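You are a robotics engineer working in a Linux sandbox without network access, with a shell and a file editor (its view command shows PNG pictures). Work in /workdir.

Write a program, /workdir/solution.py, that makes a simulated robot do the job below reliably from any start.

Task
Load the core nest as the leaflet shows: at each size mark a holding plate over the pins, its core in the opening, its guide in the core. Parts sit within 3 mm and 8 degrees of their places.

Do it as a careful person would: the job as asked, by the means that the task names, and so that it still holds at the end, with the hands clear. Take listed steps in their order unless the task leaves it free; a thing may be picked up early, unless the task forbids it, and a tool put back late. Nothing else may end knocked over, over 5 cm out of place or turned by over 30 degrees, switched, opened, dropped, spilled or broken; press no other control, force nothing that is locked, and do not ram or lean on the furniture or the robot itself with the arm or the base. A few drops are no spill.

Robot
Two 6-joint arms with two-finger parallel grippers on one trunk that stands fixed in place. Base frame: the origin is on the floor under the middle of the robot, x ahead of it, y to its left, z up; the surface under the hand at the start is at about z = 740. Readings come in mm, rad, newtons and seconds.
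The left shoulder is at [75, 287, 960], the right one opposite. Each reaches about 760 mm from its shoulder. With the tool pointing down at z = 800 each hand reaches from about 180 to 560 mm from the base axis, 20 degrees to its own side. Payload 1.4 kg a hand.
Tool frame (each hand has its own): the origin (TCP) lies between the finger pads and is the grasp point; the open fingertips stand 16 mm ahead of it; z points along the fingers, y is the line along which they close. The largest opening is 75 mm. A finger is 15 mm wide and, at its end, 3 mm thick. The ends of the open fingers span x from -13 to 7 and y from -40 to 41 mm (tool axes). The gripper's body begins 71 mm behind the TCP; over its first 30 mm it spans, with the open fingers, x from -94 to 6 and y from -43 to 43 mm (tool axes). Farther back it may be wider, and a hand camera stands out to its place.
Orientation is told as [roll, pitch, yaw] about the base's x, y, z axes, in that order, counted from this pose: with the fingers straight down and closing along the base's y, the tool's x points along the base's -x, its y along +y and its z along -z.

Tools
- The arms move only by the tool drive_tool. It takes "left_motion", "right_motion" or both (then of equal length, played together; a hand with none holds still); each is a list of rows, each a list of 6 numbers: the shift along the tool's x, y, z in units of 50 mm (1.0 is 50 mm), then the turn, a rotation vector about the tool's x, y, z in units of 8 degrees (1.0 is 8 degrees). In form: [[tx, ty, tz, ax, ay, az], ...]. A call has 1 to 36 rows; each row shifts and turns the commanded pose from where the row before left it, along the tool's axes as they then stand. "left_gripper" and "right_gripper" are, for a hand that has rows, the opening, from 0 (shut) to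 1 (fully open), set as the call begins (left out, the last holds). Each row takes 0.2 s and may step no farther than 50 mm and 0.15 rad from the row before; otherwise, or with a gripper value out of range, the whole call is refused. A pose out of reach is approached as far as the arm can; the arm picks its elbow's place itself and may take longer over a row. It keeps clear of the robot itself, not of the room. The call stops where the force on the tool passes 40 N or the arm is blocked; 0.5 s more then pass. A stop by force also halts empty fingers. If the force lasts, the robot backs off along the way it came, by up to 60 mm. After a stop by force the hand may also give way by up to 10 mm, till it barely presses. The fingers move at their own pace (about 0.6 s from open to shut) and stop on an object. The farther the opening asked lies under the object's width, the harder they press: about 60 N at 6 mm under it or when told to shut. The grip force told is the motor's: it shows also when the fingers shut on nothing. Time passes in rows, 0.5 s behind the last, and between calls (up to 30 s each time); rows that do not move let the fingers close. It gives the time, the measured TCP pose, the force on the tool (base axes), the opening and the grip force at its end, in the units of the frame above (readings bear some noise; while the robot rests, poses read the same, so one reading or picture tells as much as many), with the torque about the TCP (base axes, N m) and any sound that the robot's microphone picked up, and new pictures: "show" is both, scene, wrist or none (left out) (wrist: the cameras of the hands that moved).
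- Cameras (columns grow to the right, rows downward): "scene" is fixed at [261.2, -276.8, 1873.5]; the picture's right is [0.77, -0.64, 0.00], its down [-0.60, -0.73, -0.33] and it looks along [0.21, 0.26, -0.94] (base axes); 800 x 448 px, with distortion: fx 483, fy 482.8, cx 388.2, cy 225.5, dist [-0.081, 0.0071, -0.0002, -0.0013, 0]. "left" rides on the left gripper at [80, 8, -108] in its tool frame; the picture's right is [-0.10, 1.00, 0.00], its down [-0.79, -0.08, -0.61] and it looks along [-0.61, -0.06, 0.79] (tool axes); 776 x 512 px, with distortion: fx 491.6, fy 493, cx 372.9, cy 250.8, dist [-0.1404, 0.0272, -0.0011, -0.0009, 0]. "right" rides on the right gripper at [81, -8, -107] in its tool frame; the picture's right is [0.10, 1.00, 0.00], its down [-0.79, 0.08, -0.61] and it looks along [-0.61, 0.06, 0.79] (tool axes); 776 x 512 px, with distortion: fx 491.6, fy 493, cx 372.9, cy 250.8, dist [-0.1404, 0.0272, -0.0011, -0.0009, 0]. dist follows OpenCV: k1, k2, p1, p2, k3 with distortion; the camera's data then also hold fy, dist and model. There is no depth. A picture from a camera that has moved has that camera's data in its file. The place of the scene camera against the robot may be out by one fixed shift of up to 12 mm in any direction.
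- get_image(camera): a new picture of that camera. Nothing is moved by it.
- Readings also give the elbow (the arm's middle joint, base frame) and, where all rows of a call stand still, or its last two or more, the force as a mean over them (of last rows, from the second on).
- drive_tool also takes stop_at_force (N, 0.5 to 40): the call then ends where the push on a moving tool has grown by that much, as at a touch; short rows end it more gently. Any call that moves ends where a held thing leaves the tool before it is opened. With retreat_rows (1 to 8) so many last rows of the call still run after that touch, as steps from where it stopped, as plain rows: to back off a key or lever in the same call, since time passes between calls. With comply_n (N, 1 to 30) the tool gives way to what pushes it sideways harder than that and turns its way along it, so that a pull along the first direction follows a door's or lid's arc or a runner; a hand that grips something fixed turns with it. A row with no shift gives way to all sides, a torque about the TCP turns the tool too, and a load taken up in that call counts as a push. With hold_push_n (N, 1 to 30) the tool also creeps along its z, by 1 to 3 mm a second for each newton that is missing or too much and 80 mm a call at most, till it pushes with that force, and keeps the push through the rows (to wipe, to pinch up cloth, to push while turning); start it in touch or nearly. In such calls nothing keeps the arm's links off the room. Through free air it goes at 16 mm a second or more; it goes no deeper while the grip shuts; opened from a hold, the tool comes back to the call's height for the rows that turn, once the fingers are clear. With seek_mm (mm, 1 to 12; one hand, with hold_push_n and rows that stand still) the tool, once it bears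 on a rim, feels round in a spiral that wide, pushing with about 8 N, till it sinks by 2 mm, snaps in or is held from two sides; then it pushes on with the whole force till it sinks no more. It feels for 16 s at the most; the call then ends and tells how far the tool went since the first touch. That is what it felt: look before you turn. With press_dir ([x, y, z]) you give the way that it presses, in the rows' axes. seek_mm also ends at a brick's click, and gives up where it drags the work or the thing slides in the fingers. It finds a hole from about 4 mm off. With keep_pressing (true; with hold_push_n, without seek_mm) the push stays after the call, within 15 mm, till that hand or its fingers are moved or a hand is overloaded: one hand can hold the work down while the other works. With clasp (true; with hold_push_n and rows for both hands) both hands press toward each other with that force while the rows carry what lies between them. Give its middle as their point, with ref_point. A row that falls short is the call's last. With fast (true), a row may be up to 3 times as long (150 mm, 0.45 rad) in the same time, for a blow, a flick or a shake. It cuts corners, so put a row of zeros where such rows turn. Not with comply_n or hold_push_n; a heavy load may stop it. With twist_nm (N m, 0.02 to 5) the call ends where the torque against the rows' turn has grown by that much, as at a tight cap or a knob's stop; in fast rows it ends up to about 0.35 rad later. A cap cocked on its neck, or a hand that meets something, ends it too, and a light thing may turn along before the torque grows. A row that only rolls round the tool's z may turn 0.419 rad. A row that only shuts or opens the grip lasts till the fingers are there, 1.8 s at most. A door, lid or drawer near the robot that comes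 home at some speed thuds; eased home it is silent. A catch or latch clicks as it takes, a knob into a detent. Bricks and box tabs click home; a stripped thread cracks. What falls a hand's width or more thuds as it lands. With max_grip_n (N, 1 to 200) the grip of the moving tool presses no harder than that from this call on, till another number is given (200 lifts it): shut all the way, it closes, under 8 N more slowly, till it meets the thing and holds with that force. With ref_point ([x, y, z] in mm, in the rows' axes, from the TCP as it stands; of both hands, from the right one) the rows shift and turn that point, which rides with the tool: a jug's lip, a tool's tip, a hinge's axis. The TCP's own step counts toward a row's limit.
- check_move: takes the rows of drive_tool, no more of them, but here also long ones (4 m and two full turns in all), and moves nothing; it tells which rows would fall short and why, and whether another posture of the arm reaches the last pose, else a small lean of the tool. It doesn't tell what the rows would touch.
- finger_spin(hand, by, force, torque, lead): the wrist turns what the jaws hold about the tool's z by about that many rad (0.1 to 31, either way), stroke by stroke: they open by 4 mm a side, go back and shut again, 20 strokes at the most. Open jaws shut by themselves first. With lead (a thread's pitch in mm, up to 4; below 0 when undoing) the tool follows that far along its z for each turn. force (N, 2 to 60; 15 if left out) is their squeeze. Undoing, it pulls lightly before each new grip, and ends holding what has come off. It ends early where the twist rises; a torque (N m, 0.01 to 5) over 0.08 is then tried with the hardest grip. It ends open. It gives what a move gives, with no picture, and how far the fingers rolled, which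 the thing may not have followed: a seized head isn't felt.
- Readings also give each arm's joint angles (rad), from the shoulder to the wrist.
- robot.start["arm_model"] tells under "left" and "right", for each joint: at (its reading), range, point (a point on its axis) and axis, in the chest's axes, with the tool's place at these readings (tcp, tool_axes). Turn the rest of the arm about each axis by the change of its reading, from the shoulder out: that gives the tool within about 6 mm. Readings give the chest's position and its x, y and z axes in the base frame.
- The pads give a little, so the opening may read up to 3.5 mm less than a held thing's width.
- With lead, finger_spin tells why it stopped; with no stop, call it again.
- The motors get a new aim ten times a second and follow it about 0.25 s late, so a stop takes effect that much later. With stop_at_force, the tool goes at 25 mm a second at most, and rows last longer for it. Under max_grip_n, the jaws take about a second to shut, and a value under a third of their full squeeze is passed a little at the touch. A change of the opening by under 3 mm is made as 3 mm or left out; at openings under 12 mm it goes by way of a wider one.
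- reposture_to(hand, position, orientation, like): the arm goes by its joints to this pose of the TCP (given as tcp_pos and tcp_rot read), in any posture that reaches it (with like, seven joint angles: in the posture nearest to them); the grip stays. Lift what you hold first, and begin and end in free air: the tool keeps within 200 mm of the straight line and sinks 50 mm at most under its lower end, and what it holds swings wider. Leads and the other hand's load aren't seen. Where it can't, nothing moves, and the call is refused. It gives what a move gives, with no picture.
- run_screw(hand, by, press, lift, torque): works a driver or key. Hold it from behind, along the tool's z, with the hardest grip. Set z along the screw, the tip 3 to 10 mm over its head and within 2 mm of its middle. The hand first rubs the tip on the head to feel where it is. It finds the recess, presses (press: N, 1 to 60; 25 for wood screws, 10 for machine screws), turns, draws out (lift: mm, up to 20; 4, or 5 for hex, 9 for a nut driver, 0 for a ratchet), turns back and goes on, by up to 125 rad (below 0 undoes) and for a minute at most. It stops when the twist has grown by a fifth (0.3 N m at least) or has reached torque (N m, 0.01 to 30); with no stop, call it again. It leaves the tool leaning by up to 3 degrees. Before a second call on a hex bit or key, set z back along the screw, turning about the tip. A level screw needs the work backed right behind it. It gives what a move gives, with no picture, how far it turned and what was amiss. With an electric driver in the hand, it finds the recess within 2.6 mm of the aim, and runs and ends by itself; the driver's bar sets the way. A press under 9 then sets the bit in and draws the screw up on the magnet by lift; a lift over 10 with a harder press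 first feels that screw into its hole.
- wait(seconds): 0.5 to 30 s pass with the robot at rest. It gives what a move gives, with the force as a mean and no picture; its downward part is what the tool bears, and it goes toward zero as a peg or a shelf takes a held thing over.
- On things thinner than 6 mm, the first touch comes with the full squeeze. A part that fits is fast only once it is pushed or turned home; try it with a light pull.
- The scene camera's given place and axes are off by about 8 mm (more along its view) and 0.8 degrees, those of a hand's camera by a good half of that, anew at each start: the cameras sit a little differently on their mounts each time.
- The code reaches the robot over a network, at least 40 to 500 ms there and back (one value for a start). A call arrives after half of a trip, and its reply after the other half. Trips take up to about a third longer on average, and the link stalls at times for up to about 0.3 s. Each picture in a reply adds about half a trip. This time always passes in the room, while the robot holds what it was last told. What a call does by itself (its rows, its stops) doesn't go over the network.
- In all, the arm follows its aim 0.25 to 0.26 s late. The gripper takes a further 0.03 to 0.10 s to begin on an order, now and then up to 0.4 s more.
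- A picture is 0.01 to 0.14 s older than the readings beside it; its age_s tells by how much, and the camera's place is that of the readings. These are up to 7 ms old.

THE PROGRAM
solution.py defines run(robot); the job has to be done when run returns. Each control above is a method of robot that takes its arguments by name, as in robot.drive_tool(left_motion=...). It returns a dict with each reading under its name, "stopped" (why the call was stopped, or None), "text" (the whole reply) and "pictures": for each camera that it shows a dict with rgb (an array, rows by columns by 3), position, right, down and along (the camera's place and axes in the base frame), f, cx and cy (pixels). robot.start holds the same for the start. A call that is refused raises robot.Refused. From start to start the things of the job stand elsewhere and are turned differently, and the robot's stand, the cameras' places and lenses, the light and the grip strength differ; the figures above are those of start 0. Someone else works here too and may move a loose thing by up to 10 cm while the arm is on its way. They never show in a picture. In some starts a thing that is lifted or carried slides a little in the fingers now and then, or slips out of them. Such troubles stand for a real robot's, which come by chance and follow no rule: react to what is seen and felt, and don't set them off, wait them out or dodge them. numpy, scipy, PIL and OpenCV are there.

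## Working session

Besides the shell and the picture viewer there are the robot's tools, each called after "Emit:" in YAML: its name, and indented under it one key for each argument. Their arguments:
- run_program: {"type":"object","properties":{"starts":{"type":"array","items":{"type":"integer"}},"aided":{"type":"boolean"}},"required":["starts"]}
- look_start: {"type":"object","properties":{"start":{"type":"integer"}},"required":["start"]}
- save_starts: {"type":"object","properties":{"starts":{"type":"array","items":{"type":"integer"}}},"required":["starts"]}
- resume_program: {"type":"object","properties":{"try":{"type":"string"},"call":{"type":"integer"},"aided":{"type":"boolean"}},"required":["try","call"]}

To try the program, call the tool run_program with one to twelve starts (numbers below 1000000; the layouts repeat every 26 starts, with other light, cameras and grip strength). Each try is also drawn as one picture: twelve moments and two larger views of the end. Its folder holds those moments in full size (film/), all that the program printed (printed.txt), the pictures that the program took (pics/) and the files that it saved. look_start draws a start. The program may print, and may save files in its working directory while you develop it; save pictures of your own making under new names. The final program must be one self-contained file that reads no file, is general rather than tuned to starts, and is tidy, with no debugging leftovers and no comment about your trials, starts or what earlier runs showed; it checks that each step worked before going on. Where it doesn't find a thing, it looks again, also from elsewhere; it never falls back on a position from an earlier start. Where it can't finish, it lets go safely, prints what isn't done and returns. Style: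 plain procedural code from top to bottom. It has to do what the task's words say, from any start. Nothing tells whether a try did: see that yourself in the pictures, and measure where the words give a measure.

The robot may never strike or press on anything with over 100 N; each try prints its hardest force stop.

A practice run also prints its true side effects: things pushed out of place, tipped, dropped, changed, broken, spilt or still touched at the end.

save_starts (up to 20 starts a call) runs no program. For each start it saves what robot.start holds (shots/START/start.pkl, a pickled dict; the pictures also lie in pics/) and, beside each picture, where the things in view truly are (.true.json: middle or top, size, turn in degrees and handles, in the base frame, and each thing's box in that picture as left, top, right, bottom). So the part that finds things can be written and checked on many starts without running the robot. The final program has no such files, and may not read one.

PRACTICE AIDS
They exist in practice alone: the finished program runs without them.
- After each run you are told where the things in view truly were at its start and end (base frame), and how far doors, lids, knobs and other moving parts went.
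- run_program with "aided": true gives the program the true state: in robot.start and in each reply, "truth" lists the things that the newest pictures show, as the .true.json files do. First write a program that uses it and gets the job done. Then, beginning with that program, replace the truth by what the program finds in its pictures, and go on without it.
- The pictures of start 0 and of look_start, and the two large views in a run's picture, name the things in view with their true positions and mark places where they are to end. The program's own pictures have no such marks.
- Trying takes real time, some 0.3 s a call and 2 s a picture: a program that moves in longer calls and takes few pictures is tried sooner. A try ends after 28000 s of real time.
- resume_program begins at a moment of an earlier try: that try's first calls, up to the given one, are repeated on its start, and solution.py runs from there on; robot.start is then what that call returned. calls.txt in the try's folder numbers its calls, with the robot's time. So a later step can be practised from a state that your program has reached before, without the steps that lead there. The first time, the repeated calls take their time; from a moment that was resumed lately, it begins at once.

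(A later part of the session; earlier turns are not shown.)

```bash
cd /workdir; cat src/a_geometry.py src/b_vision.py
```

```text
"""Loads the core nest: three holding plates, then their cores, then their guides.

The hand cameras do the measuring. Edge models of the nest and the parts are fitted to the
pictures; the nest serves to calibrate both arms, and a held part is steered onto its seat by
seeing the two in one picture. Lengths are in mm, angles in rad, poses are 4 x 4 matrices.
"""
from types import SimpleNamespace

import cv2
import numpy as np
from scipy.optimize import least_squares
from scipy.spatial.transform import Rotation

DEG = np.pi / 180
HANDS = ("left", "right")
SIZES = ("small", "medium", "large")
KINDS = ("plate", "core", "guide")
NEST = ("nest", 1)  # a thing's name is (kind, size)

# The nest's origin is the middle of its top, with x from the small mark to the large one.
# A part's origin is the middle of its underside; a plate's x runs through its pin holes.
NEST_TOP = 782.0
NEST_HEIGHT = 42.0
STAND_HEIGHT = 28.0
PITCH = 126.0
PIN_X, PIN_HEIGHT = 42.0, 15.0
PLATE_RADIUS = 52.0
CORE_HALF = (21.0, 25.0, 29.0)
BORE = (10.85, 13.35, 15.85)
SLOT_END = (16.4, 19.9, 23.4)
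FLANGE = (14.0, 16.5, 19.0)
PLAY = 0.38
STEM_RADIUS = 8.0
HEIGHT = {"plate": 10.0, "core": 26.0, "guide": 44.0}
FACE_Z = {"plate": 10.0, "core": 26.0, "guide": 24.0}  # the widest face that looks up
SEAT_Z = {"plate": 0.0, "core": 0.0, "guide": 6.0}
RIM_Z = {"plate": PIN_HEIGHT, "core": 10.0, "guide": 26.0}
WEIGHT = {"plate": (5.1, 4.5, 3.8), "core": (2.4, 3.3, 4.4), "guide": (0.2, 0.2, 0.3)}  # N
TURNS = {"plate": 2, "core": 4, "guide": 24}  # ways round in which a part fits

# The gripper, in the tool frame.
DOWN = np.diag([-1.0, 1.0, -1.0])
TIP = np.array([0.5, 0.0, 16.0])
FULL_OPENING = 75.0
FINGER_Z = (-58.0, -35.0, -8.0, 16.0)
FINGER_BACK = (-90.0, -60.0, -28.0, -6.0)
FINGER_THICKNESS = (28.0, 18.5, 7.0, 2.8)


# ---------------------------------------------------------------- poses

def pose(rotation=np.eye(3), position=(0, 0, 0)):
    T = np.eye(4)
    T[:3, :3], T[:3, 3] = rotation, position
    return T


def rot(vector):
    return cv2.Rodrigues(np.asarray(vector, float))[0]


def rotvec(R):
    return Rotation.from_matrix(R).as_rotvec()


def inv(T):
    return pose(T[:3, :3].T, -T[:3, :3].T @ T[:3, 3])


def apply(T, points):
    return points @ T[:3, :3].T + T[:3, 3]


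def shift(x=0.0, y=0.0, z=0.0):
    return pose(position=(x, y, z))


def flat(position, yaw=0.0):
    return pose(rot([0, 0, yaw]), position)


def twist(x):
    """The pose with the rotation vector x[:3] and the position x[3:]."""
    return pose(rot(x[:3]), x[3:6])


def untwist(T):
    return np.r_[rotvec(T[:3, :3]), T[:3, 3]]


def yaw_of(T):
    return np.arctan2(T[1, 0] - T[0, 1], T[0, 0] + T[1, 1])


def tilt_of(T):
    return np.arccos(np.clip(T[2, 2], -1, 1))


def upright(T):
    return flat(T[:3, 3], yaw_of(T))


def is_level(T):
    return tilt_of(T) < 4 * DEG


def is_toppled(T):
    return tilt_of(T) > 45 * DEG


def settled(T):
    """A measured pose, set level if it nearly is."""
    return upright(T) if is_level(T) else T


def turned(T, angle):
    return T @ flat((0, 0, 0), angle)


def lifted(T, height):
    return shift(z=height) @ T


def wrap(angle, period=2 * np.pi):
    return (angle + period / 2) % period - period / 2


def tool_axes(yaw, lean=0.0):
    """Fingers down, then leaning ahead, then turned about the vertical."""
    return rot([0, 0, yaw]) @ rot([0, -lean, 0]) @ DOWN


def grid(*axes):
    return np.stack(np.meshgrid(*axes, indexing="ij"), -1).reshape(-1, len(axes)).astype(float)


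# ---------------------------------------------------------------- shapes
# An edge point is a row: place (3), tangent (3), direction of the darker side (3, zero if
# unknown), and a flag for the middle of a yellow line.

def edge_rows(places, tangents, darker=0.0, yellow=0.0):
    rows = np.zeros((len(places), 10))
    rows[:, :3], rows[:, 3:6], rows[:, 6:9], rows[:, 9] = places, tangents, darker, yellow
    return rows


def level_curve(places, normals, z, darker, yellow=0.0):
    """Edge points from complex places and outward normals; darker is 1 outside, -1 inside."""
    outward = np.c_[normals.real, normals.imag, np.zeros(len(places))]
    return edge_rows(np.c_[places.real, places.imag, np.full(len(places), z)],
                     np.cross([0, 0, 1], outward), darker * outward, yellow)


def arc(radius, z, angles, darker=0, x=0.0):
    normals = np.exp(1j * np.asarray(angles))
    return level_curve(x + radius * normals, normals, z, darker)


def circle(radius, z, count, darker=0, x=0.0):
    return arc(radius, z, np.arange(count) * 2 * np.pi / count, darker, x)


def rounded_square(half, radius, z, darker=0, x=0.0, yellow=0.0):
    along = np.linspace(-0.9, 0.9, 10) * (half - radius)
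    corner = np.exp(1j * (np.arange(4) + 0.5) * np.pi / 8)
    quarters = 1j ** np.arange(4)[:, None]
    places = np.r_[half + 1j * along, (half - radius) * (1 + 1j) + radius * corner] * quarters
    normals = np.r_[np.ones(10), corner] * quarters
    return level_curve(x + places.ravel(), normals.ravel(), z, darker, yellow)


def line(start, end, count, darker=0.0):
    start, end = np.array(start, float), np.array(end, float)
    places = start + (np.arange(count)[:, None] + 0.5) / count * (end - start)
    return edge_rows(places, (end - start) / np.linalg.norm(end - start), darker)


def nest_edges(eye):
    edges = []
    for side in (-1, 1):  # the top's edges count where the camera sees no side face below them
        if side * eye[1] < 50:
            edges.append(line((-186, side * 59.6, -0.3), (186, side * 59.6, -0.3), 40, (0, -side, 0)))
        if side * eye[0] < 150:
            edges.append(line((side * 186.3, -58, -0.3), (side * 186.3, 58, -0.3), 8, (-side, 0, 0)))
    for size in range(3):
        x = (size - 1) * PITCH
        edges.append(rounded_square(CORE_HALF[size] - 0.6, 7.8, 0.4, x=x, yellow=1))
        for z, side in ((-4.6, 1), (-27.2, -1)):
            edges.append(line((x - 42, -60.8, z), (x + 42, -60.8, z), 7, (0, 0, side)))
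            end = x + 42.4 * side
            edges.append(line((end, -60.8, -5), (end, -60.8, -27), 4, (side, 0, 0)))
    return edges


def plate_edges(size, eye):
    half = CORE_HALF[size] + PLAY
    return [circle(PLATE_RADIUS, 10, 72, 1), rounded_square(half, 8.9, 10, -1),
            circle(4.3, 10, 10, -1, PIN_X), circle(4.3, 10, 10, -1, -PIN_X),
            circle(PLATE_RADIUS, 0, 48, -1)]


def flanks(centre, radius, eye, low, high, count):
    """The two lines in which a camera sees an upright cylinder end, by their complex normals."""
    toward = eye[0] + 1j * eye[1] - centre
    graze = np.arccos(min(1.0, radius / (abs(toward) + 1e-6)))
    normals = np.exp(1j * (np.angle(toward) + np.array([-graze, graze])))
    return [(normal, line((place.real, place.imag, low), (place.real, place.imag, high), count))
            for normal, place in zip(normals, centre + radius * normals)]


def core_edges(size, eye):
    half, teeth = CORE_HALF[size], np.arange(12) * 30 * DEG
    face = 26 if eye[2] > 13 else 0
    edges = [rounded_square(half, 8.5, face, 0 if sees_side(eye) else 1)]
    if abs(eye[2] - face) > 0.12 * np.hypot(*eye[:2]):
        edges += [arc(BORE[size], face, np.r_[teeth - 0.1, teeth + 0.1], -1),
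                  arc(SLOT_END[size], face, teeth + 15 * DEG, -1)]
        for side in (-1, 1):
            outward = np.exp(1j * (teeth + (15 + 7 * side) * DEG))
            edges.append(level_curve((SLOT_END[size] - 2) * outward, 1j * outward, face, -side))
    edges.append(rounded_square(half, 8.5, 26 - face, -1))
    if sees_side(eye):
        for corner in (1 + 1j) * 1j ** np.arange(4):
            edges += [flank for normal, flank in flanks((half - 8.5) * corner, 8.5, eye, 1, 25, 10)
                      if abs(np.angle(normal / corner)) < 45 * DEG]
    return edges


def guide_edges(size, eye):
    body, angles = BORE[size] - PLAY, np.arange(48) * 7.5 * DEG
    across = eye[0] * np.cos(angles) + eye[1] * np.sin(angles)

    def rim(radius, z, below, above):
        """A corner of the profile, between normals at these slopes, where it is an outline."""
        shows = [(across - radius) * np.cos(slope * DEG) + (eye[2] - z) * np.sin(slope * DEG) > 0
                 for slope in (below, above)]
        return arc(radius, z, angles[shows[0] != shows[1]])

    edges = [rim(body - 2, 0, -90, -45), rim(body, 2, -45, 0), circle(FLANGE[size], 23.5, 48)]
    if sees_side(eye):
        edges += [rim(FLANGE[size], 20.3, -90, 0), rim(STEM_RADIUS, 42.5, 0, 45)[::2],
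                  rim(6.5, 44, 45, 90)[::2]]
    else:
        far = np.arctan2(eye[1], eye[0]) + np.linspace(2.4, 3.9, 6)
        edges.append(arc(6.5, 44, angles[::2] if np.linalg.norm(eye) < 250 else far))
    return edges + [flank for _, flank in flanks(0, body, eye, 3, 19, 9)
                    + flanks(0, STEM_RADIUS, eye, 26, 42, 6)]


def sees_side(eye):
    return eye[2] - 20 < 0.6 * np.hypot(*eye[:2])


def edges_of(name, eye):
    """The edge points of a thing for a camera at eye, all in the thing's own frame."""
    kind, size = name
    shapes = {"plate": plate_edges, "core": core_edges, "guide": guide_edges}
    return np.vstack(nest_edges(eye) if name == NEST else shapes[kind](size, eye))


def grip_width(name):
    kind, size = name
    wall = PLATE_RADIUS - CORE_HALF[size] - PLAY
    return {"plate": wall, "core": 2 * CORE_HALF[size], "guide": 2 * STEM_RADIUS}[kind]


def finger_edges(opening):
    """The outline of the two fingers' ends as their own camera sees it."""
    edges = []
    for side in (-1, 1):
        y, inward = side * opening / 2, (0, -side, 0)
        edges += [line((6.8, y + side * 2.8, 15), (6.5, y + side * 6.6, -5), 12, inward),
                  line((6.2, y + side * 7.5, -10), (5.8, y + side * 16.1, -30), 10, inward),
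                  line((6.5, y + side * 0.3, 16), (6.5, y + side * 1.5, 16), 4, (0, 0, -1)),
                  line((-7.0, y, 14), (-26.1, y, -10), 14, (0, side, 0)),
                  line((4.0, y, 16), (-4.7, y, 16), 4, (0, side, 0))]
    return np.vstack(edges)


def prism(outline_distance, z, low, high):
    vertical = np.maximum(low - z, z - high)
    inside = np.minimum(np.maximum(outline_distance, vertical), 0)
    return inside + np.hypot(np.maximum(outline_distance, 0), np.maximum(vertical, 0))


def box_distance(x, y, half_x, half_y, radius=0.0):
    return prism(np.abs(x) - half_x + radius, y, radius - half_y, half_y - radius) - radius


def distance_to(name, points):
    """The distance of points from a thing (negative inside), in the thing's own frame."""
    kind, size = name
    x, y, z = np.moveaxis(points, -1, 0)
    radial, half = np.hypot(x, y), CORE_HALF[size]
    if kind == "plate":
        opening = box_distance(x, y, half + PLAY, half + PLAY, 8.9)
        return prism(np.maximum(radial - PLATE_RADIUS, -opening), z, 0, 10)
    if kind == "core":
        return prism(np.maximum(box_distance(x, y, half, half, 8.5), BORE[size] - radial), z, 0, 26)
    if kind == "guide":
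        return np.min([prism(radial - BORE[size] + PLAY + np.clip(2 - z, 0, 2), z, 0, 20),
                       prism(radial - FLANGE[size], z, 20, 23.5),
                       prism(radial - STEM_RADIUS, z, 20, 43)], axis=0)
    pin = np.abs(np.abs(x) - PITCH * (np.abs(x) > PITCH / 2)) - PIN_X
    return np.min([prism(box_distance(x, y, 186.5, 60), z, -30, 0),
                   prism(box_distance(x, y, 214, 66), z, -NEST_HEIGHT, -30),
                   prism(np.hypot(pin, y) - 4, z, 0, PIN_HEIGHT)], axis=0)


def inside_gripper(points, opening, margin):
    x, y, z = np.moveaxis(points, -1, 0)
    beyond = np.abs(y) - opening / 2
    finger = ((z < 16 + margin) & (z > -58) & (x < 6.5 + margin) & (beyond > -margin)
              & (x > np.interp(z, FINGER_Z, FINGER_BACK) - margin)
              & (beyond < np.interp(z, FINGER_Z, FINGER_THICKNESS) + margin))
    return finger | ((z < -53) & (x < 9) & (x > -94) & (np.abs(y) < 70))


def gripper_points(opening):
    """Points spread over the fingers, the body, the wrist and the camera."""
    z, across, out, side = grid(np.linspace(-58, 16, 16), np.linspace(0, 1, 5), (0, 1), (-1, 1)).T
    thickness = np.interp(z, FINGER_Z, FINGER_THICKNESS)
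    fingers = np.c_[6.5 + across * (np.interp(z, FINGER_Z, FINGER_BACK) - 6.5),
                    side * (opening / 2 + out * thickness), z]
    half = max(45.0, opening / 2 + 28)
    body = grid(np.linspace(-94, 8, 6), np.linspace(-half, half, 7), (-60, -80, -100))
    wrist = grid((-85, -44, -3), (-40, 0, 40), (-130, -170, -210))
    camera = grid((30, 50, 68, 80, 94), (-20, 0, 20), (-120, -96))
    return np.vstack([fingers, body, wrist, camera])


def part_points(name):
    """Points spread over a part's outside."""
    kind, size = name
    if kind == "core":
        rings = [rounded_square(CORE_HALF[size], 8.5, z)[::2] for z in (0, 26)]
    elif kind == "plate":
        rings = [circle(PLATE_RADIUS, z, 24) for z in (0, 10)]
    else:
        rings = [circle(radius, z, 16) for radius, z in (
            (BORE[size] - 2, 0), (BORE[size], 2), (FLANGE[size], 22), (STEM_RADIUS, 44))]
    return np.vstack(rings)[:, :3]


# ---------------------------------------------------------------- pictures

EDGE_CONTRAST = 0.035  # the weakest edge that counts, as a share of the picture's brightness
QUALITY = {"nest": 0.5, "plate": 0.56, "core": 0.6, "guide": 0.52}  # the least that counts as seen
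RESTING = np.array([0.7 * DEG, 0.7 * DEG, 20 * DEG, 20, 20, 3])  # how far a fit may stray
LOOSE = np.array([6 * DEG, 6 * DEG, 20 * DEG, 30, 30, 20])


def make_view(picture, tool, mount, opening):
    """A picture made ready for fitting, with the poses of its tool and its camera."""
    rgb = picture["rgb"].astype(np.float32)
    rgb = cv2.GaussianBlur(rgb / np.percentile(rgb[::4, ::4], 80), (0, 0), 0.8)
    yellow = cv2.GaussianBlur(rgb[..., 0] + rgb[..., 1] - 2 * rgb[..., 2], (0, 0), 0.7)
    yellow = cv2.morphologyEx(yellow, cv2.MORPH_TOPHAT, np.ones((13, 13), np.uint8))
    return SimpleNamespace(picture=picture, rgb=rgb, yellow=yellow, fields={}, tool=tool,
                           camera=tool @ mount, opening=opening)


def project(view, points):
    p = view.picture
    local = apply(inv(view.camera), points)
    depth = np.maximum(local[..., 2], 1e-3)
    x, y = np.clip(local[..., 0] / depth, -1.5, 1.5), np.clip(local[..., 1] / depth, -1.5, 1.5)
    k1, k2, p1, p2, k3 = p["dist"]
    r2 = x * x + y * y
    scale = 1 + r2 * (k1 + r2 * (k2 + r2 * k3))
    return np.stack([p["cx"] + p["f"] * (x * scale + 2 * p1 * x * y + p2 * (r2 + 2 * x * x)),
                     p["cy"] + p["fy"] * (y * scale + p1 * (r2 + 2 * y * y) + 2 * p2 * x * y)], -1)


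def on_plane(view, pixels, z):
    """Where the rays through these pixels meet the level z."""
    p = view.picture
    matrix = np.array([[p["f"], 0, p["cx"]], [0, p["fy"], p["cy"]], [0, 0, 1]])
    rays = cv2.undistortPoints(pixels.reshape(-1, 1, 2), matrix, np.array(p["dist"]))[:, 0]
    rays = np.c_[rays, np.ones(len(rays))] @ view.camera[:3, :3].T
    eye = view.camera[:3, 3]
    return eye + rays * ((z - eye[2]) / np.minimum(rays[:, 2:], -1e-3))


def sample(image, pixels):
    pixels = pixels.astype(np.float32)
    pieces = np.array_split(pixels, len(pixels) // 30000 + 1)
    return np.concatenate([cv2.remap(image, piece, None, cv2.INTER_LINEAR) for piece in pieces])


def in_frame(view, pixels, border=6):
    rows, columns = view.yellow.shape
    return ((pixels > border) & (pixels < (columns - border, rows - border))).all(-1)


def visible_edges(view, name, T, things, most=1000):
    """The edge points of a thing at T that neither it, the gripper nor other things hide."""
    eye = view.camera[:3, 3]
    edges = edges_of(name, apply(inv(T), eye))
    edges = edges[::len(edges) // most + 1]
    edges = edges[in_frame(view, project(view, apply(T, edges[:, :3])))]
    places = apply(T, edges[:, :3])[:, None]
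    rays = eye - places
    length = np.linalg.norm(rays, axis=2, keepdims=True)
    near_eye = eye - rays / length * np.minimum(np.arange(60, 220, 2.0)[:, None], length)
    hidden = inside_gripper(apply(inv(view.tool), near_eye), view.opening, 1.2).any(1)
    near_place = places + rays / length * np.geomspace(1.5, 130, 36)[:, None]
    hidden |= (distance_to(name, apply(inv(T), near_place)) < -0.2).any(1)
    for other, where in things.items():
        if other != name and (other == NEST or np.linalg.norm(where[:3, 3] - T[:3, 3]) < 330):
            slack = -2.5 if other == NEST and name[0] != "nest" else 0.3
            hidden |= (distance_to(other, apply(inv(where), near_place)) < slack).any(1)
    return edges[~hidden]


def image_normals(view, places, tangents):
    pixels = project(view, places)
    along = project(view, places + 0.05 * tangents) - pixels
    normals = np.stack([along[..., 1], -along[..., 0]], -1)
    return pixels, normals / (np.linalg.norm(normals, axis=-1, keepdims=True) + 1e-12)


def measure_edges(view, T, edges, reach):
    """For each edge point: its pixel, its normal, how far off an edge is, whether there is one."""
    places = apply(T, edges[:, :3])
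    pixels, normals = image_normals(view, places, edges[:, 3:6] @ T[:3, :3].T)
    darker = project(view, places + 0.05 * edges[:, 6:9] @ T[:3, :3].T) - pixels
    darker = np.sign((darker * normals).sum(1))[:, None]
    steps = np.arange(-reach - 4, reach + 4.1, 0.5)
    across = pixels[:, None] + steps[:, None] * normals[:, None]
    along = (normals[:, ::-1] * (-1, 1))[:, None]
    colour = sum(sample(view.rgb, across + k * along) for k in (-1.5, 0, 1.5)) / 3
    change = colour[:, 5:-9] - colour[:, 9:-5]
    strength = np.sqrt((change ** 2).mean(2))
    strength *= darker * change.mean(2) > -0.5 * strength
    yellow = cv2.GaussianBlur(sample(view.yellow, across), (15, 1), 3.5)[:, 7:-7] / 4
    strength = np.where(edges[:, 9:] > 0, yellow, strength)
    before, here, after = strength[:, :-2], strength[:, 1:-1], strength[:, 2:]
    peak = (here >= before) & (here > after) & (here > EDGE_CONTRAST) & (before * after > 0)
    offsets = steps[8:-8] + 0.25 * (before - after) / np.minimum(before - 2 * here + after, -1e-9)
    merit = np.log(np.clip(here, 1e-3, 6 * EDGE_CONTRAST)) - np.abs(steps[8:-8]) / reach
    best = np.arange(len(edges)), np.where(peak, merit, -np.inf).argmax(1)
    return pixels, normals, np.where(peak[best], offsets[best], 0), peak[best]


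def fit_edges(view, edges, T, prior, spread, reaches):
    """Moves T till its edges lie on the picture's. Gives it and the share of edges that do."""
    stiffness = np.diag(1 / spread ** 2)
    for reach in reaches:
        pixels, normals, offsets, found = measure_edges(view, T, edges, reach)
        slopes = np.stack([((project(view, apply(T @ twist(d), edges[:, :3])) - pixels)
                            * normals).sum(1) * 1e4 for d in np.eye(6) * 1e-4], 1)
        strayed, step = untwist(inv(prior) @ T), np.zeros(6)
        for scale in np.array([1.0, 0.6, 0.4, 0.3, 0.25, 0.25]) * reach:
            weights = found / (1 + ((offsets - slopes @ step) / scale) ** 2) ** 2
            weighted = slopes.T * weights / (0.3 * reach) ** 2
            step = np.linalg.solve(weighted @ slopes + stiffness,
                                   weighted @ offsets - stiffness @ strayed)
        T = T @ twist(step)
    return T, np.mean(found & (np.abs(offsets - slopes @ step) < 0.7))


def fit_thing(view, name, T, things, spread=RESTING, reach=8):
    """Fits a thing from the pose T on. Its support is the edges found less those missed."""
    prior, quality = T, 0.0
    if name[0] == "guide":  # it is round, so its yaw stays as it is
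        spread = spread * (1, 1, 1e-3, 1, 1, 1)
    for reaches in ((reach, 0.6 * reach, 4), (3, 2, 2)):
        edges = visible_edges(view, name, T, things)
        if len(edges) >= 25:
            T, quality = fit_edges(view, edges, T, prior, spread, np.round(reaches))
    seen = quality >= QUALITY[name[0]] and quality * len(edges) >= (18 if name == NEST else 26)
    return SimpleNamespace(pose=T, quality=quality, count=len(edges), seen=seen,
                           support=(2 * quality - 1) * len(edges))


def fit_loose(view, name, T, things, spread, reach=8):
    """Fits a loose part. Only its pin holes tell a plate from one turned by a quarter."""
    fits = [fit_thing(view, name, T, things, spread, reach=reach)]
    if name[0] == "plate" and fits[0].seen:
        fits.append(fit_thing(view, name, turned(fits[0].pose, 90 * DEG), things, spread, reach=4))
    return max(fits, key=lambda fit: fit.support)


def direction_field(view, yellow, blur):
    """For each pixel, the direction of the edges around it, as a vector of twice their angle."""
    if (yellow, blur) not in view.fields:
        image = view.yellow[..., None] / 4 if yellow else view.rgb
        dy, dx = np.gradient(image, axis=(0, 1))
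        xx, xy, yy = (cv2.GaussianBlur(product.mean(2), (0, 0), 1.0)
                      for product in (dx * dx, dx * dy, dy * dy))
        field = np.dstack([xx - yy, 2 * xy]) / (xx + yy + (0.6 * EDGE_CONTRAST) ** 2)[..., None]
        field = cv2.GaussianBlur(field, (0, 0), blur)
        if blur > 3:  # in a wide search, a few strong edges must not outweigh many weak ones
            field /= np.hypot(np.linalg.norm(field, axis=2, keepdims=True), 0.07)
        view.fields[yellow, blur] = field
    return view.fields[yellow, blur]


def agreement(view, edges, T, shifts, blur):
    """How well the picture's edges agree with a thing's, for each shift of the pose T."""
    places = apply(T, edges[:, :3]) + shifts[:, None]
    pixels, normals = image_normals(view, places, edges[:, 3:6] @ T[:3, :3].T)
    field = sample(direction_field(view, False, blur), pixels)
    if edges[:, 9].any():
        field = np.where(edges[:, 9:] > 0, sample(direction_field(view, True, blur), pixels), field / 3)
    nx, ny = normals[..., 0], normals[..., 1]
    return (field[..., 0] * (nx * nx - ny * ny) + field[..., 1] * 2 * nx * ny).mean(1)


def matches(view, name, poses, shifts, things, blur=2.0, most=120):
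    """Each of these poses, shifted to where a thing agrees best with the picture; best first."""
    found = []
    for T in poses:
        edges = visible_edges(view, name, T, things, most)
        scores = agreement(view, edges, T, shifts, blur) if len(edges) >= 10 else np.full(1, -1.0)
        found.append((scores.max(), shift(*shifts[scores.argmax()]) @ T if len(scores) > 1 else T))
    return [T for _, T in sorted(found, key=lambda match: -match[0])]


def best_match(view, name, poses, shifts, things, blur=2.0):
    return matches(view, name, poses, shifts, things, blur)[0]


def level_shifts(span, step):
    steps = np.arange(-span, span + 0.1, step)
    return grid(steps, steps, [0])


def likeness(view, name, places):
    """How much the picture at these places looks like the middle of a part's top face."""
    kind, size = name
    if kind == "plate":
        return agreement(view, circle(PLATE_RADIUS, 0, 20), pose(), places, 2.0)
    if kind == "guide":
        red, green, blue = sample(view.rgb, project(view, places)[:, None])[:, 0].T
        cream = (red > 0.98 * green) & (red < 1.4 * green) & (green > 1.05 * blue) & (red > 0.6)
        return cream * agreement(view, circle(FLANGE[size], 0, 20), pose(), places, 2.0)
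    brightness = np.log(view.rgb.mean(2) + 0.05)
    bore, ring = (sample(brightness, project(view, places[:, None] + circle(radius, 0, 12)[:, :3]))
                  for radius in (0.65 * BORE[size], (SLOT_END[size] + CORE_HALF[size]) / 2))
    return np.percentile(ring, 20, axis=1) - np.percentile(bore, 80, axis=1)


def likely_spots(view, name, z, count):
    """The likeliest places for a part that stands on the level z."""
    height = FACE_Z[name[0]]
    rows, columns = (np.arange(0, n, 3) for n in view.yellow.shape)
    places = on_plane(view, grid(rows, columns)[:, ::-1].copy(), z + height)
    near = np.linalg.norm(places - view.camera[:3, 3], axis=1) < 620
    scores = np.zeros(len(places), np.float32)
    if near.any():
        scores[near] = likeness(view, name, places[near])
    image = scores.reshape(len(rows), len(columns))
    peaks = np.flatnonzero((image == cv2.dilate(image, np.ones((9, 9)))) & (image > 0.1))
    return places[peaks[np.argsort(-scores[peaks])[:count]]] - (0, 0, height)


def fit_upright(view, name, place, things):
    """Fits a part that stands near this place, turned any way."""
    kind = name[0]
    yaws = [0.0] if kind == "guide" else np.arange(0, 2 * np.pi / TURNS[kind], 7.5 * DEG)
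    others = {other: T for other, T in things.items()
              if other == NEST or np.linalg.norm(T[:2, 3] - place[:2]) > 15 or other[0] != kind}
    T = best_match(view, name, [flat(place, yaw) for yaw in yaws], level_shifts(4.5, 1.5), {})
    return fit_loose(view, name, T, others, RESTING, 6)
```

```bash
cd /workdir; cat src/c_arm.py src/d_room.py
```

```text
# ---------------------------------------------------------------- arms

JOINTS = [0, 1, 3, 4, 5, 6]
FRICTION = np.array([2.2, 13.5, 5, 5, 4.5, 4.3]) * 1e-3  # how far each joint trails its command
STIFFNESS = np.array([80, 80, 80, 10, 10, 10]) * 1e3  # N mm / rad
LEAST_ELBOW = 0.45
ROW_UNITS = np.array([8 * DEG] * 3 + [50.0] * 3)
STILL = [[0.0] * 6] * 3


class Mishap(Exception):
    """A move was stopped or fell short, or the held part has left the fingers."""


def nearest_rotation(columns):
    u, _, vt = np.linalg.svd(np.array(columns, float).T)
    return u @ vt


def about(axis, point, angle):
    R = rot(axis * angle)
    return pose(R, point - R @ point)


def angle_about(axis, start, end):
    sine = np.linalg.det([axis, start, end])
    return np.arctan2(sine, start @ end - (start @ axis) * (end @ axis))


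def read_pose(reply, hand):
    turn = Rotation.from_euler("xyz", reply[hand + "_tcp_rot"]).as_matrix()
    return pose(turn @ DOWN, reply[hand + "_tcp_pos"])


def make_arm(robot, hand):
    start, model = robot.start, robot.start["arm_model"][hand]
    at, limits, points, axes = (np.array(model[key], float)[JOINTS]
                                for key in ("at", "range", "point", "axis"))
    axes /= np.linalg.norm(axes, axis=1, keepdims=True)
    points += start["chest position"]
    points[4] = points[5] + axes[5] * ((points[4] - points[5]) @ axes[5])  # the wrist's centre
    tool = pose(nearest_rotation(model["tool_axes"]), np.add(model["tcp"], start["chest position"]))
    picture = start["pictures"][hand]
    camera = pose(nearest_rotation([picture[key] for key in ("right", "down", "along")]),
                  picture["position"])
    arm = SimpleNamespace(robot=robot, hand=hand, at=at, limits=limits, points=points, axes=axes,
                          tool=tool, mount=inv(read_pose(start, hand)) @ camera,
                          errors=np.zeros(14), sightings=[], held=None, in_hand=None,
                          pressing=0.0, upset=False, keep_off=np.full(2, np.inf))
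    take_readings(arm, start)
    arm.command = arm.joints
    return arm


def forward(arm, joints):
    """The tool's pose, as the robot would read it, at these joint angles."""
    T = np.eye(4)
    for axis, point, angle in zip(arm.axes, arm.points, joints - arm.at):
        T = T @ about(axis, point, angle)
    return T @ arm.tool


def inverse(arm, T, least_elbow=0.0):
    """The joint angles for a pose; for one too far out, those of the nearest with its axes."""
    up, pitch, _, _, side, roll = arm.axes
    foot, shoulder, elbow, wrist, centre, _ = arm.points
    move = T @ inv(arm.tool)
    swing = angle_about(up, centre - foot, apply(move, centre) - foot)
    move = about(up, foot, -swing) @ move
    along = move[:3, :3] @ roll
    square = angle_about(side, roll, pitch)
    sway = square - np.sign(square) * np.arccos(np.clip(pitch @ along, -1, 1))
    slope = angle_about(pitch, rot(side * sway) @ roll, along)
    spin = roll @ rotvec(rot(-side * sway) @ rot(-pitch * slope) @ move[:3, :3])
    target = apply(move, centre) - rot(pitch * slope) @ (centre - wrist) - shoulder
    upper, fore = elbow - shoulder, wrist - elbow
    cosine = (target @ target - upper @ upper - fore @ fore) / 2
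    cosine /= np.linalg.norm(upper) * np.linalg.norm(fore)
    bend = np.arccos(np.clip(cosine, -1, 1)) - angle_about(pitch, upper, fore)
    bend = max(bend, least_elbow - arm.at[2])
    lift = angle_about(pitch, upper + rot(pitch * bend) @ fore, target)
    return wrap(arm.at + (swing, lift, bend, slope - lift - bend, sway, spin))


def corrections(errors):
    """An arm's errors as the pose of its base, its joints' offsets and the pose of its tool."""
    return flat(errors[:3], errors[3]), np.r_[0, errors[4:8], 0], twist(errors[8:])


def tool_pose(arm, joints=None, errors=None):
    """Where the tool truly is."""
    base, offsets, end = corrections(arm.errors if errors is None else errors)
    return base @ forward(arm, (arm.joints if joints is None else joints) + offsets) @ end


def joints_for(arm, T):
    """The joint angles that bring the tool truly to T."""
    base, offsets, end = corrections(arm.errors)
    return inverse(arm, inv(base) @ T @ inv(end), LEAST_ELBOW + offsets[2]) - offsets


def strain(arm, T):
    """How near to its joints' limits a pose brings an arm; infinite if it is out of reach."""
    joints = joints_for(arm, T)
    room = np.minimum(joints - arm.limits[:, 0], arm.limits[:, 1] - joints)
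    room[2] = min(room[2], joints[2] - LEAST_ELBOW - 0.3)
    if room.min() < 0.06 or np.linalg.norm(T[:2, 3] - arm.keep_off) < 240:
        return np.inf
    return np.sum(1 / (room + 0.3))


def take_readings(arm, reply):
    arm.reply = reply
    arm.joints = inverse(arm, read_pose(reply, arm.hand))
    arm.opening = reply[arm.hand + "_width"]


def sag(arm, joints):
    """How far each joint gives under the held part's weight, or as the fingertips press down."""
    point, load = TIP, -arm.pressing
    if arm.held:
        kind, size = arm.held
        point, load = arm.in_hand[:3, 3], WEIGHT[kind][size]
    heights = np.array([apply(forward(arm, joints + step), point)[2]
                        for step in np.eye(7, 6) * 1e-3])
    return load * (heights[:6] - heights[6]) / 1e-3 / STIFFNESS


def push_of(arm):
    """How far the command lies below the tool, beyond what the load accounts for."""
    return (forward(arm, arm.joints) - forward(arm, arm.command - sag(arm, arm.joints)))[2, 3]


def rows_along(here, poses):
    """The rows of drive_tool that lead the commanded pose from here through these poses."""
    rows = []
    for T in poses:
        step = np.round(untwist(inv(here) @ T) / ROW_UNITS, 3)
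        rows.append(np.roll(step, 3).tolist())
        here = here @ twist(step * ROW_UNITS)
    return rows


def rows_through(arm, commands, pace):
    """The rows that lead through these joint angles and ease into the last."""
    most = pace * np.array([0.07, 0.07, 0.07, 26.0, 26.0, 26.0])
    steps = [commands[0]]
    for start, end in zip(commands, commands[1:]):
        poses = [forward(arm, joints) for joints in np.linspace(start, end, 5)]
        longest = max(np.abs(untwist(inv(a) @ b) / most).max() for a, b in zip(poses, poses[1:]))
        steps += list(np.linspace(start, end, int(4 * longest) + 2)[1:])
    steps[-1:] = [steps[-1] + share * (steps[-2] - steps[-1]) for share in (0.45, 0.15, 0)]
    return rows_along(forward(arm, steps[0]), [forward(arm, joints) for joints in steps[1:]])


def is_holding(arm, name):
    return -4 < arm.opening - grip_width(name) < 2


def expect(arm, all_well):
    if not all_well:
        arm.upset = True
        raise Mishap


def play(arm, rows, opening=None):
    """Sends rows to an arm, and checks that they ran and that it still has what it held."""
    orders = {}
    if opening is not None:
        orders[arm.hand + "_gripper"] = float(np.clip(opening / FULL_OPENING, 0, 1))
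    for first in range(0, len(rows), 36):
        orders[arm.hand + "_motion"] = rows[first:first + 36]
        take_readings(arm, arm.robot.drive_tool(**orders))
        stopped = arm.reply["stopped"] or "out of reach" in arm.reply["text"]
        if stopped:
            arm.command = arm.joints
        expect(arm, not stopped and (not arm.held or is_holding(arm, arm.held)))


def drive(arm, path, opening=None, pace=1.0):
    """Moves an arm through these joint angles, leading each joint by its friction and its load."""
    commands, here = [arm.command], arm.joints
    lead = np.clip(arm.command - sag(arm, here) - here, -FRICTION - 0.015, FRICTION + 0.015)
    for joints in np.clip(path, arm.limits[:, 0] + 0.05, arm.limits[:, 1] - 0.05):
        heading = np.sign(joints - here) * (np.abs(joints - here) > 1e-3)
        known = heading * lead if len(path) == 1 else 0  # a short step keeps the lag that it finds
        lead = np.where(heading, heading * np.maximum(known, FRICTION), lead)
        if np.abs(here + lead + sag(arm, here) - commands[-1]).max() > 1e-3:
            commands.append(here + lead + sag(arm, here))
        commands.append(joints + lead + sag(arm, joints))
        here = joints
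    commands[1:] = np.clip(commands[1:], arm.limits[:, 0] + 0.03, arm.limits[:, 1] - 0.03)
    arm.command = commands[-1]
    play(arm, rows_through(arm, commands, pace), opening)
    expect(arm, np.linalg.norm((forward(arm, here) - forward(arm, arm.joints))[:3, 3]) < 28)


def nudge(arm, change, count=1):
    """Applies a small change of pose to the command, with no lead, so many times over."""
    here, step = forward(arm, arm.command), inv(tool_pose(arm)) @ change @ tool_pose(arm)
    poses = [here @ np.linalg.matrix_power(step, k + 1) for k in range(count)]
    arm.command = inverse(arm, poses[-1])
    play(arm, rows_along(here, poses))


def relax(arm):
    """Takes all the push out of an arm."""
    rows, arm.command = rows_through(arm, [arm.command, arm.joints], 0.5), arm.joints
    play(arm, rows)


def set_fingers(arm, opening):
    play(arm, STILL, opening)


def command_afresh(arm):
    """Tells the arm outright where to be, so that the rows that follow start from a known pose."""
    command = arm.joints + sag(arm, arm.joints)
    T = forward(arm, command)
    turn = Rotation.from_matrix(T[:3, :3] @ DOWN).as_euler("xyz")
    try:
        reply = arm.robot.reposture_to(hand=arm.hand, position=T[:3, 3].tolist(),
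                                       orientation=turn.tolist(),
                                       like=arm.reply[arm.hand + "_joint angles"])
    except arm.robot.Refused:
        return
    take_readings(arm, reply)
    arm.command = command


# ---------------------------------------------------------------- getting about

TABLE = NEST_TOP - NEST_HEIGHT
TRAVEL_LEVEL = TABLE + 56  # above the guides and the plates on their stand


def carried_points(arm, opening):
    """Points over the gripper and what it holds, in the tool frame."""
    points = [gripper_points(opening)]
    if arm.held:
        points.append(apply(arm.in_hand, part_points(arm.held)))
    return np.vstack(points)


def clearance(job, points, spared=()):
    """How far these points stay from the trunk, the leaflet, the wall and the known things."""
    x, y, z = points.T
    gaps = [np.maximum(x - 165, z - 930).min()]
    if NEST in job.things:
        ahead, aside, up = (points - job.things[NEST][:3, 3]).T
        gaps.append(np.maximum(105 + 0.4 * up - ahead, np.abs(aside - 75) - 270).min())
        gaps.append(570 - aside.max())
    gaps += [distance_to(name, apply(inv(T), points)).min()
             for name, T in job.things.items() if name not in spared]
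    return min(gaps)


def straight(arm, start, end):
    """The joint angles along a straight line between two poses."""
    step = untwist(inv(start) @ end)
    count = int(np.linalg.norm(step[3:]) / 14) + 1
    return [joints_for(arm, start @ twist(step * share))
            for share in np.linspace(0, 1, count + 1)[1:]]


def move_to(arm, goal, within=np.inf, pace=0.4):
    """Moves the tool straight to a pose, and again till it is within this distance of it."""
    for _ in range(5):
        drive(arm, straight(arm, tool_pose(arm), goal), pace=pace)
        if np.linalg.norm(tool_pose(arm)[:3, 3] - goal[:3, 3]) < within:
            return True
    return False


def travel(job, arm, goal, opening=None):
    """Brings the tool to a pose in free air, before or over whatever lies between."""
    start = tool_pose(arm)
    points = carried_points(arm, arm.opening if opening is None else max(opening, arm.opening))
    for level, detour in grid(TRAVEL_LEVEL + np.arange(0, 160, 15), (0, 50, 100)):
        first, last = (lifted(T, max(0, level - apply(T, points)[:, 2].min()))
                       for T in (start, goal))
        corners = [joints_for(arm, first), joints_for(arm, last)]
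        middle = shift(x=-detour) @ tool_pose(arm, np.mean(corners, 0))
        if detour and np.isfinite(strain(arm, middle)):
            corners.insert(1, joints_for(arm, middle))
        across = np.vstack([np.linspace(a, b, 15) for a, b in zip(corners, corners[1:])])
        swept = np.vstack([apply(tool_pose(arm, joints), points) for joints in across[1:-1]])
        if swept[:, 2].min() > TRAVEL_LEVEL - 3 and clearance(job, swept, [arm.held]) > 18:
            break
    drive(arm, straight(arm, start, first) + corners[1:] + straight(arm, last, goal), opening)


def park(job, arm):
    """Puts a hand high up at its own side, and has the other hand keep off that place."""
    middle, aside = (job.things[NEST][1, 3], 450) if NEST in job.things else (0, 380)
    place = np.array([270, middle + np.sign(arm.points[0, 1]) * aside, 960])
    job.arms[arm.hand == "left"].keep_off = place[:2]
    travel(job, arm, pose(DOWN, place))


def take_turn(job, arm):
    """Moves the other arm out of the way."""
    if job.working not in (None, arm):
        park(job, job.working)
    job.working = arm


def look(arm):
    """What the hand's camera sees now."""
    picture = arm.robot.get_image(camera=arm.hand)["pictures"][arm.hand]
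    return make_view(picture, tool_pose(arm), arm.mount, arm.opening)


def lookout(job, arm, place, distance, yaw, lean):
    """The pose from which the camera sees a place past the fingers, if the arm can get there."""
    axes = tool_axes(yaw, lean)
    T = pose(axes, place - axes @ (arm.mount[:3, 3] + distance * np.array([-0.44, 0, 0.9])))
    points = apply(T, gripper_points(0))
    clear = points[:, 2].min() > TRAVEL_LEVEL + 20 and clearance(job, points) > 25
    return T if clear and np.isfinite(strain(arm, T)) else None


def look_at(job, arm, place, distance, turn=0.0):
    """Takes a picture of a place from as steeply above as the arm can; None if it cannot."""
    toward = place - arm.points[0]
    for lean in np.array([0, 8, -8, 16, -16, 24, 32, 40]) * DEG:
        T = lookout(job, arm, place, distance, np.arctan2(toward[1], toward[0]) + turn, lean)
        if T is not None:
            take_turn(job, arm)
            travel(job, arm, T, 0)
            return look(arm)
    return None


# ---------------------------------------------------------------- calibration

ERROR_SPREAD = np.r_[40, 40, 6, 8 * DEG, [2.5 * DEG] * 4, [3 * DEG] * 3, [6] * 3]
SIGHTING_SPREAD = np.r_[[0.25 * DEG] * 3, [0.8] * 3]


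def find_fingers(arm, picture):
    """Where the camera truly sits, judged by the open fingers, and how well they fit."""
    view, edges = make_view(picture, pose(), arm.mount, FULL_OPENING), finger_edges(FULL_OPENING)
    pixels, normals = image_normals(view, edges[:, :3], edges[:, 3:6])
    darker = project(view, edges[:, :3] + 0.05 * edges[:, 6:9]) - pixels
    inward = 3 * normals * np.sign((darker * normals).sum(1, keepdims=True))
    shifts = grid(*[np.arange(-16, 16.1, 1.25)] * 3)
    pixels = project(view, edges[:, :3] + shifts[:, None])
    brightness = np.log(view.rgb.max(2) + 0.04)
    contrast = sample(brightness, pixels - inward) - sample(brightness, pixels + inward)
    T = shift(*shifts[np.clip(contrast, -0.3, 0.3).mean(1).argmax()])
    T, quality = fit_edges(view, edges, T, T, np.array([1e-4] * 3 + [3] * 3), (4, 3, 2))
    return inv(T) @ arm.mount, quality


def calibrate_camera(job, arm):
    """Parks the arm and fixes its camera's place by the better of two pictures."""
    pictures = [arm.robot.start["pictures"][arm.hand]]
    command_afresh(arm)
    park(job, arm)
    pictures.append(look(arm).picture)
    arm.mount = max((find_fingers(arm, picture) for picture in pictures), key=lambda f: f[1])[0]
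    return True


def find_nest(job, view, near, span):
    """Fits the nest within this span of a pose; None if it is not there."""
    turns = [turned(near, yaw) for yaw in np.arange(-15, 16, 3) * DEG]
    T = best_match(view, NEST, turns, level_shifts(span, 5), {}, blur=4.0)
    fit = fit_thing(view, NEST, T, {}, LOOSE, reach=18)
    fit = fit_thing(view, NEST, fit.pose, {}, LOOSE, reach=5)
    return fit.pose if fit.quality > 0.55 and fit.count > 70 else None


def add_sighting(job, arm, view, seen):
    """Refits the arm's errors to all its sightings of the nest, this one included."""
    def misfit(errors):
        gaps = [untwist(inv(job.things[NEST]) @ tool_pose(arm, joints, errors) @ nest)
                for joints, nest in arm.sightings]
        return np.r_[(gaps / SIGHTING_SPREAD).ravel(), errors / ERROR_SPREAD]

    arm.sightings.append((arm.joints, inv(view.tool) @ seen))
    arm.errors = least_squares(misfit, arm.errors, x_scale=ERROR_SPREAD, loss="soft_l1").x


def search_nest(job):
    """Looks over the middle of the table till the nest is found."""
    for x, y in ((510, 0), (510, 150), (510, -150), (420, 60), (600, -60), (510, 300), (510, -300)):
        for arm in sorted(job.arms, key=lambda arm: abs(arm.points[0, 1] - y)):
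            place = np.array([x, y, NEST_TOP])
            view = look_at(job, arm, place, 330, np.arctan2(arm.points[0, 1] - y, 700))
            seen = view and find_nest(job, view, flat(place, -90 * DEG), 130)
            if seen is not None:
                job.things[NEST] = flat((*seen[:2, 3], NEST_TOP), yaw_of(seen))
                for each in job.arms:
                    park(job, each)
                job.working = None
                return True
    return False


def calibrate_arm(job, arm):
    """Views the nest from postures that differ widely, and so learns the arm's errors."""
    nest = job.things[NEST]
    toward = nest[:3, 3] - arm.points[0]
    facing = np.arctan2(toward[1], toward[0]) / 2
    poses = [lookout(job, arm, apply(nest, np.array([x, 0, 0])), distance, facing + turn, lean)
             for x, distance, turn, lean in grid((-50, 50), (320, 250, 190),
                                                 (0, -35 * DEG, 35 * DEG), (0, 0.2, 0.4, 0.55))]
    poses = [T for T in poses if T is not None]
    postures = np.array([joints_for(arm, T) for T in poses]) * (1, 1, 1, 1, 1, 0.5)
    novelty = np.full(len(poses), np.inf)
    take_turn(job, arm)
    for _ in range(min(12, len(poses))):
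        chosen = novelty.argmax()
        novelty = np.minimum(novelty, np.linalg.norm(postures - postures[chosen], axis=1))
        travel(job, arm, poses[chosen], 0)
        view = look(arm)
        seen = find_nest(job, view, nest, 25 if arm.sightings else 75)
        if seen is not None:
            add_sighting(job, arm, view, seen)
        if len(arm.sightings) >= 6:
            break
    return len(arm.sightings) >= 3
```

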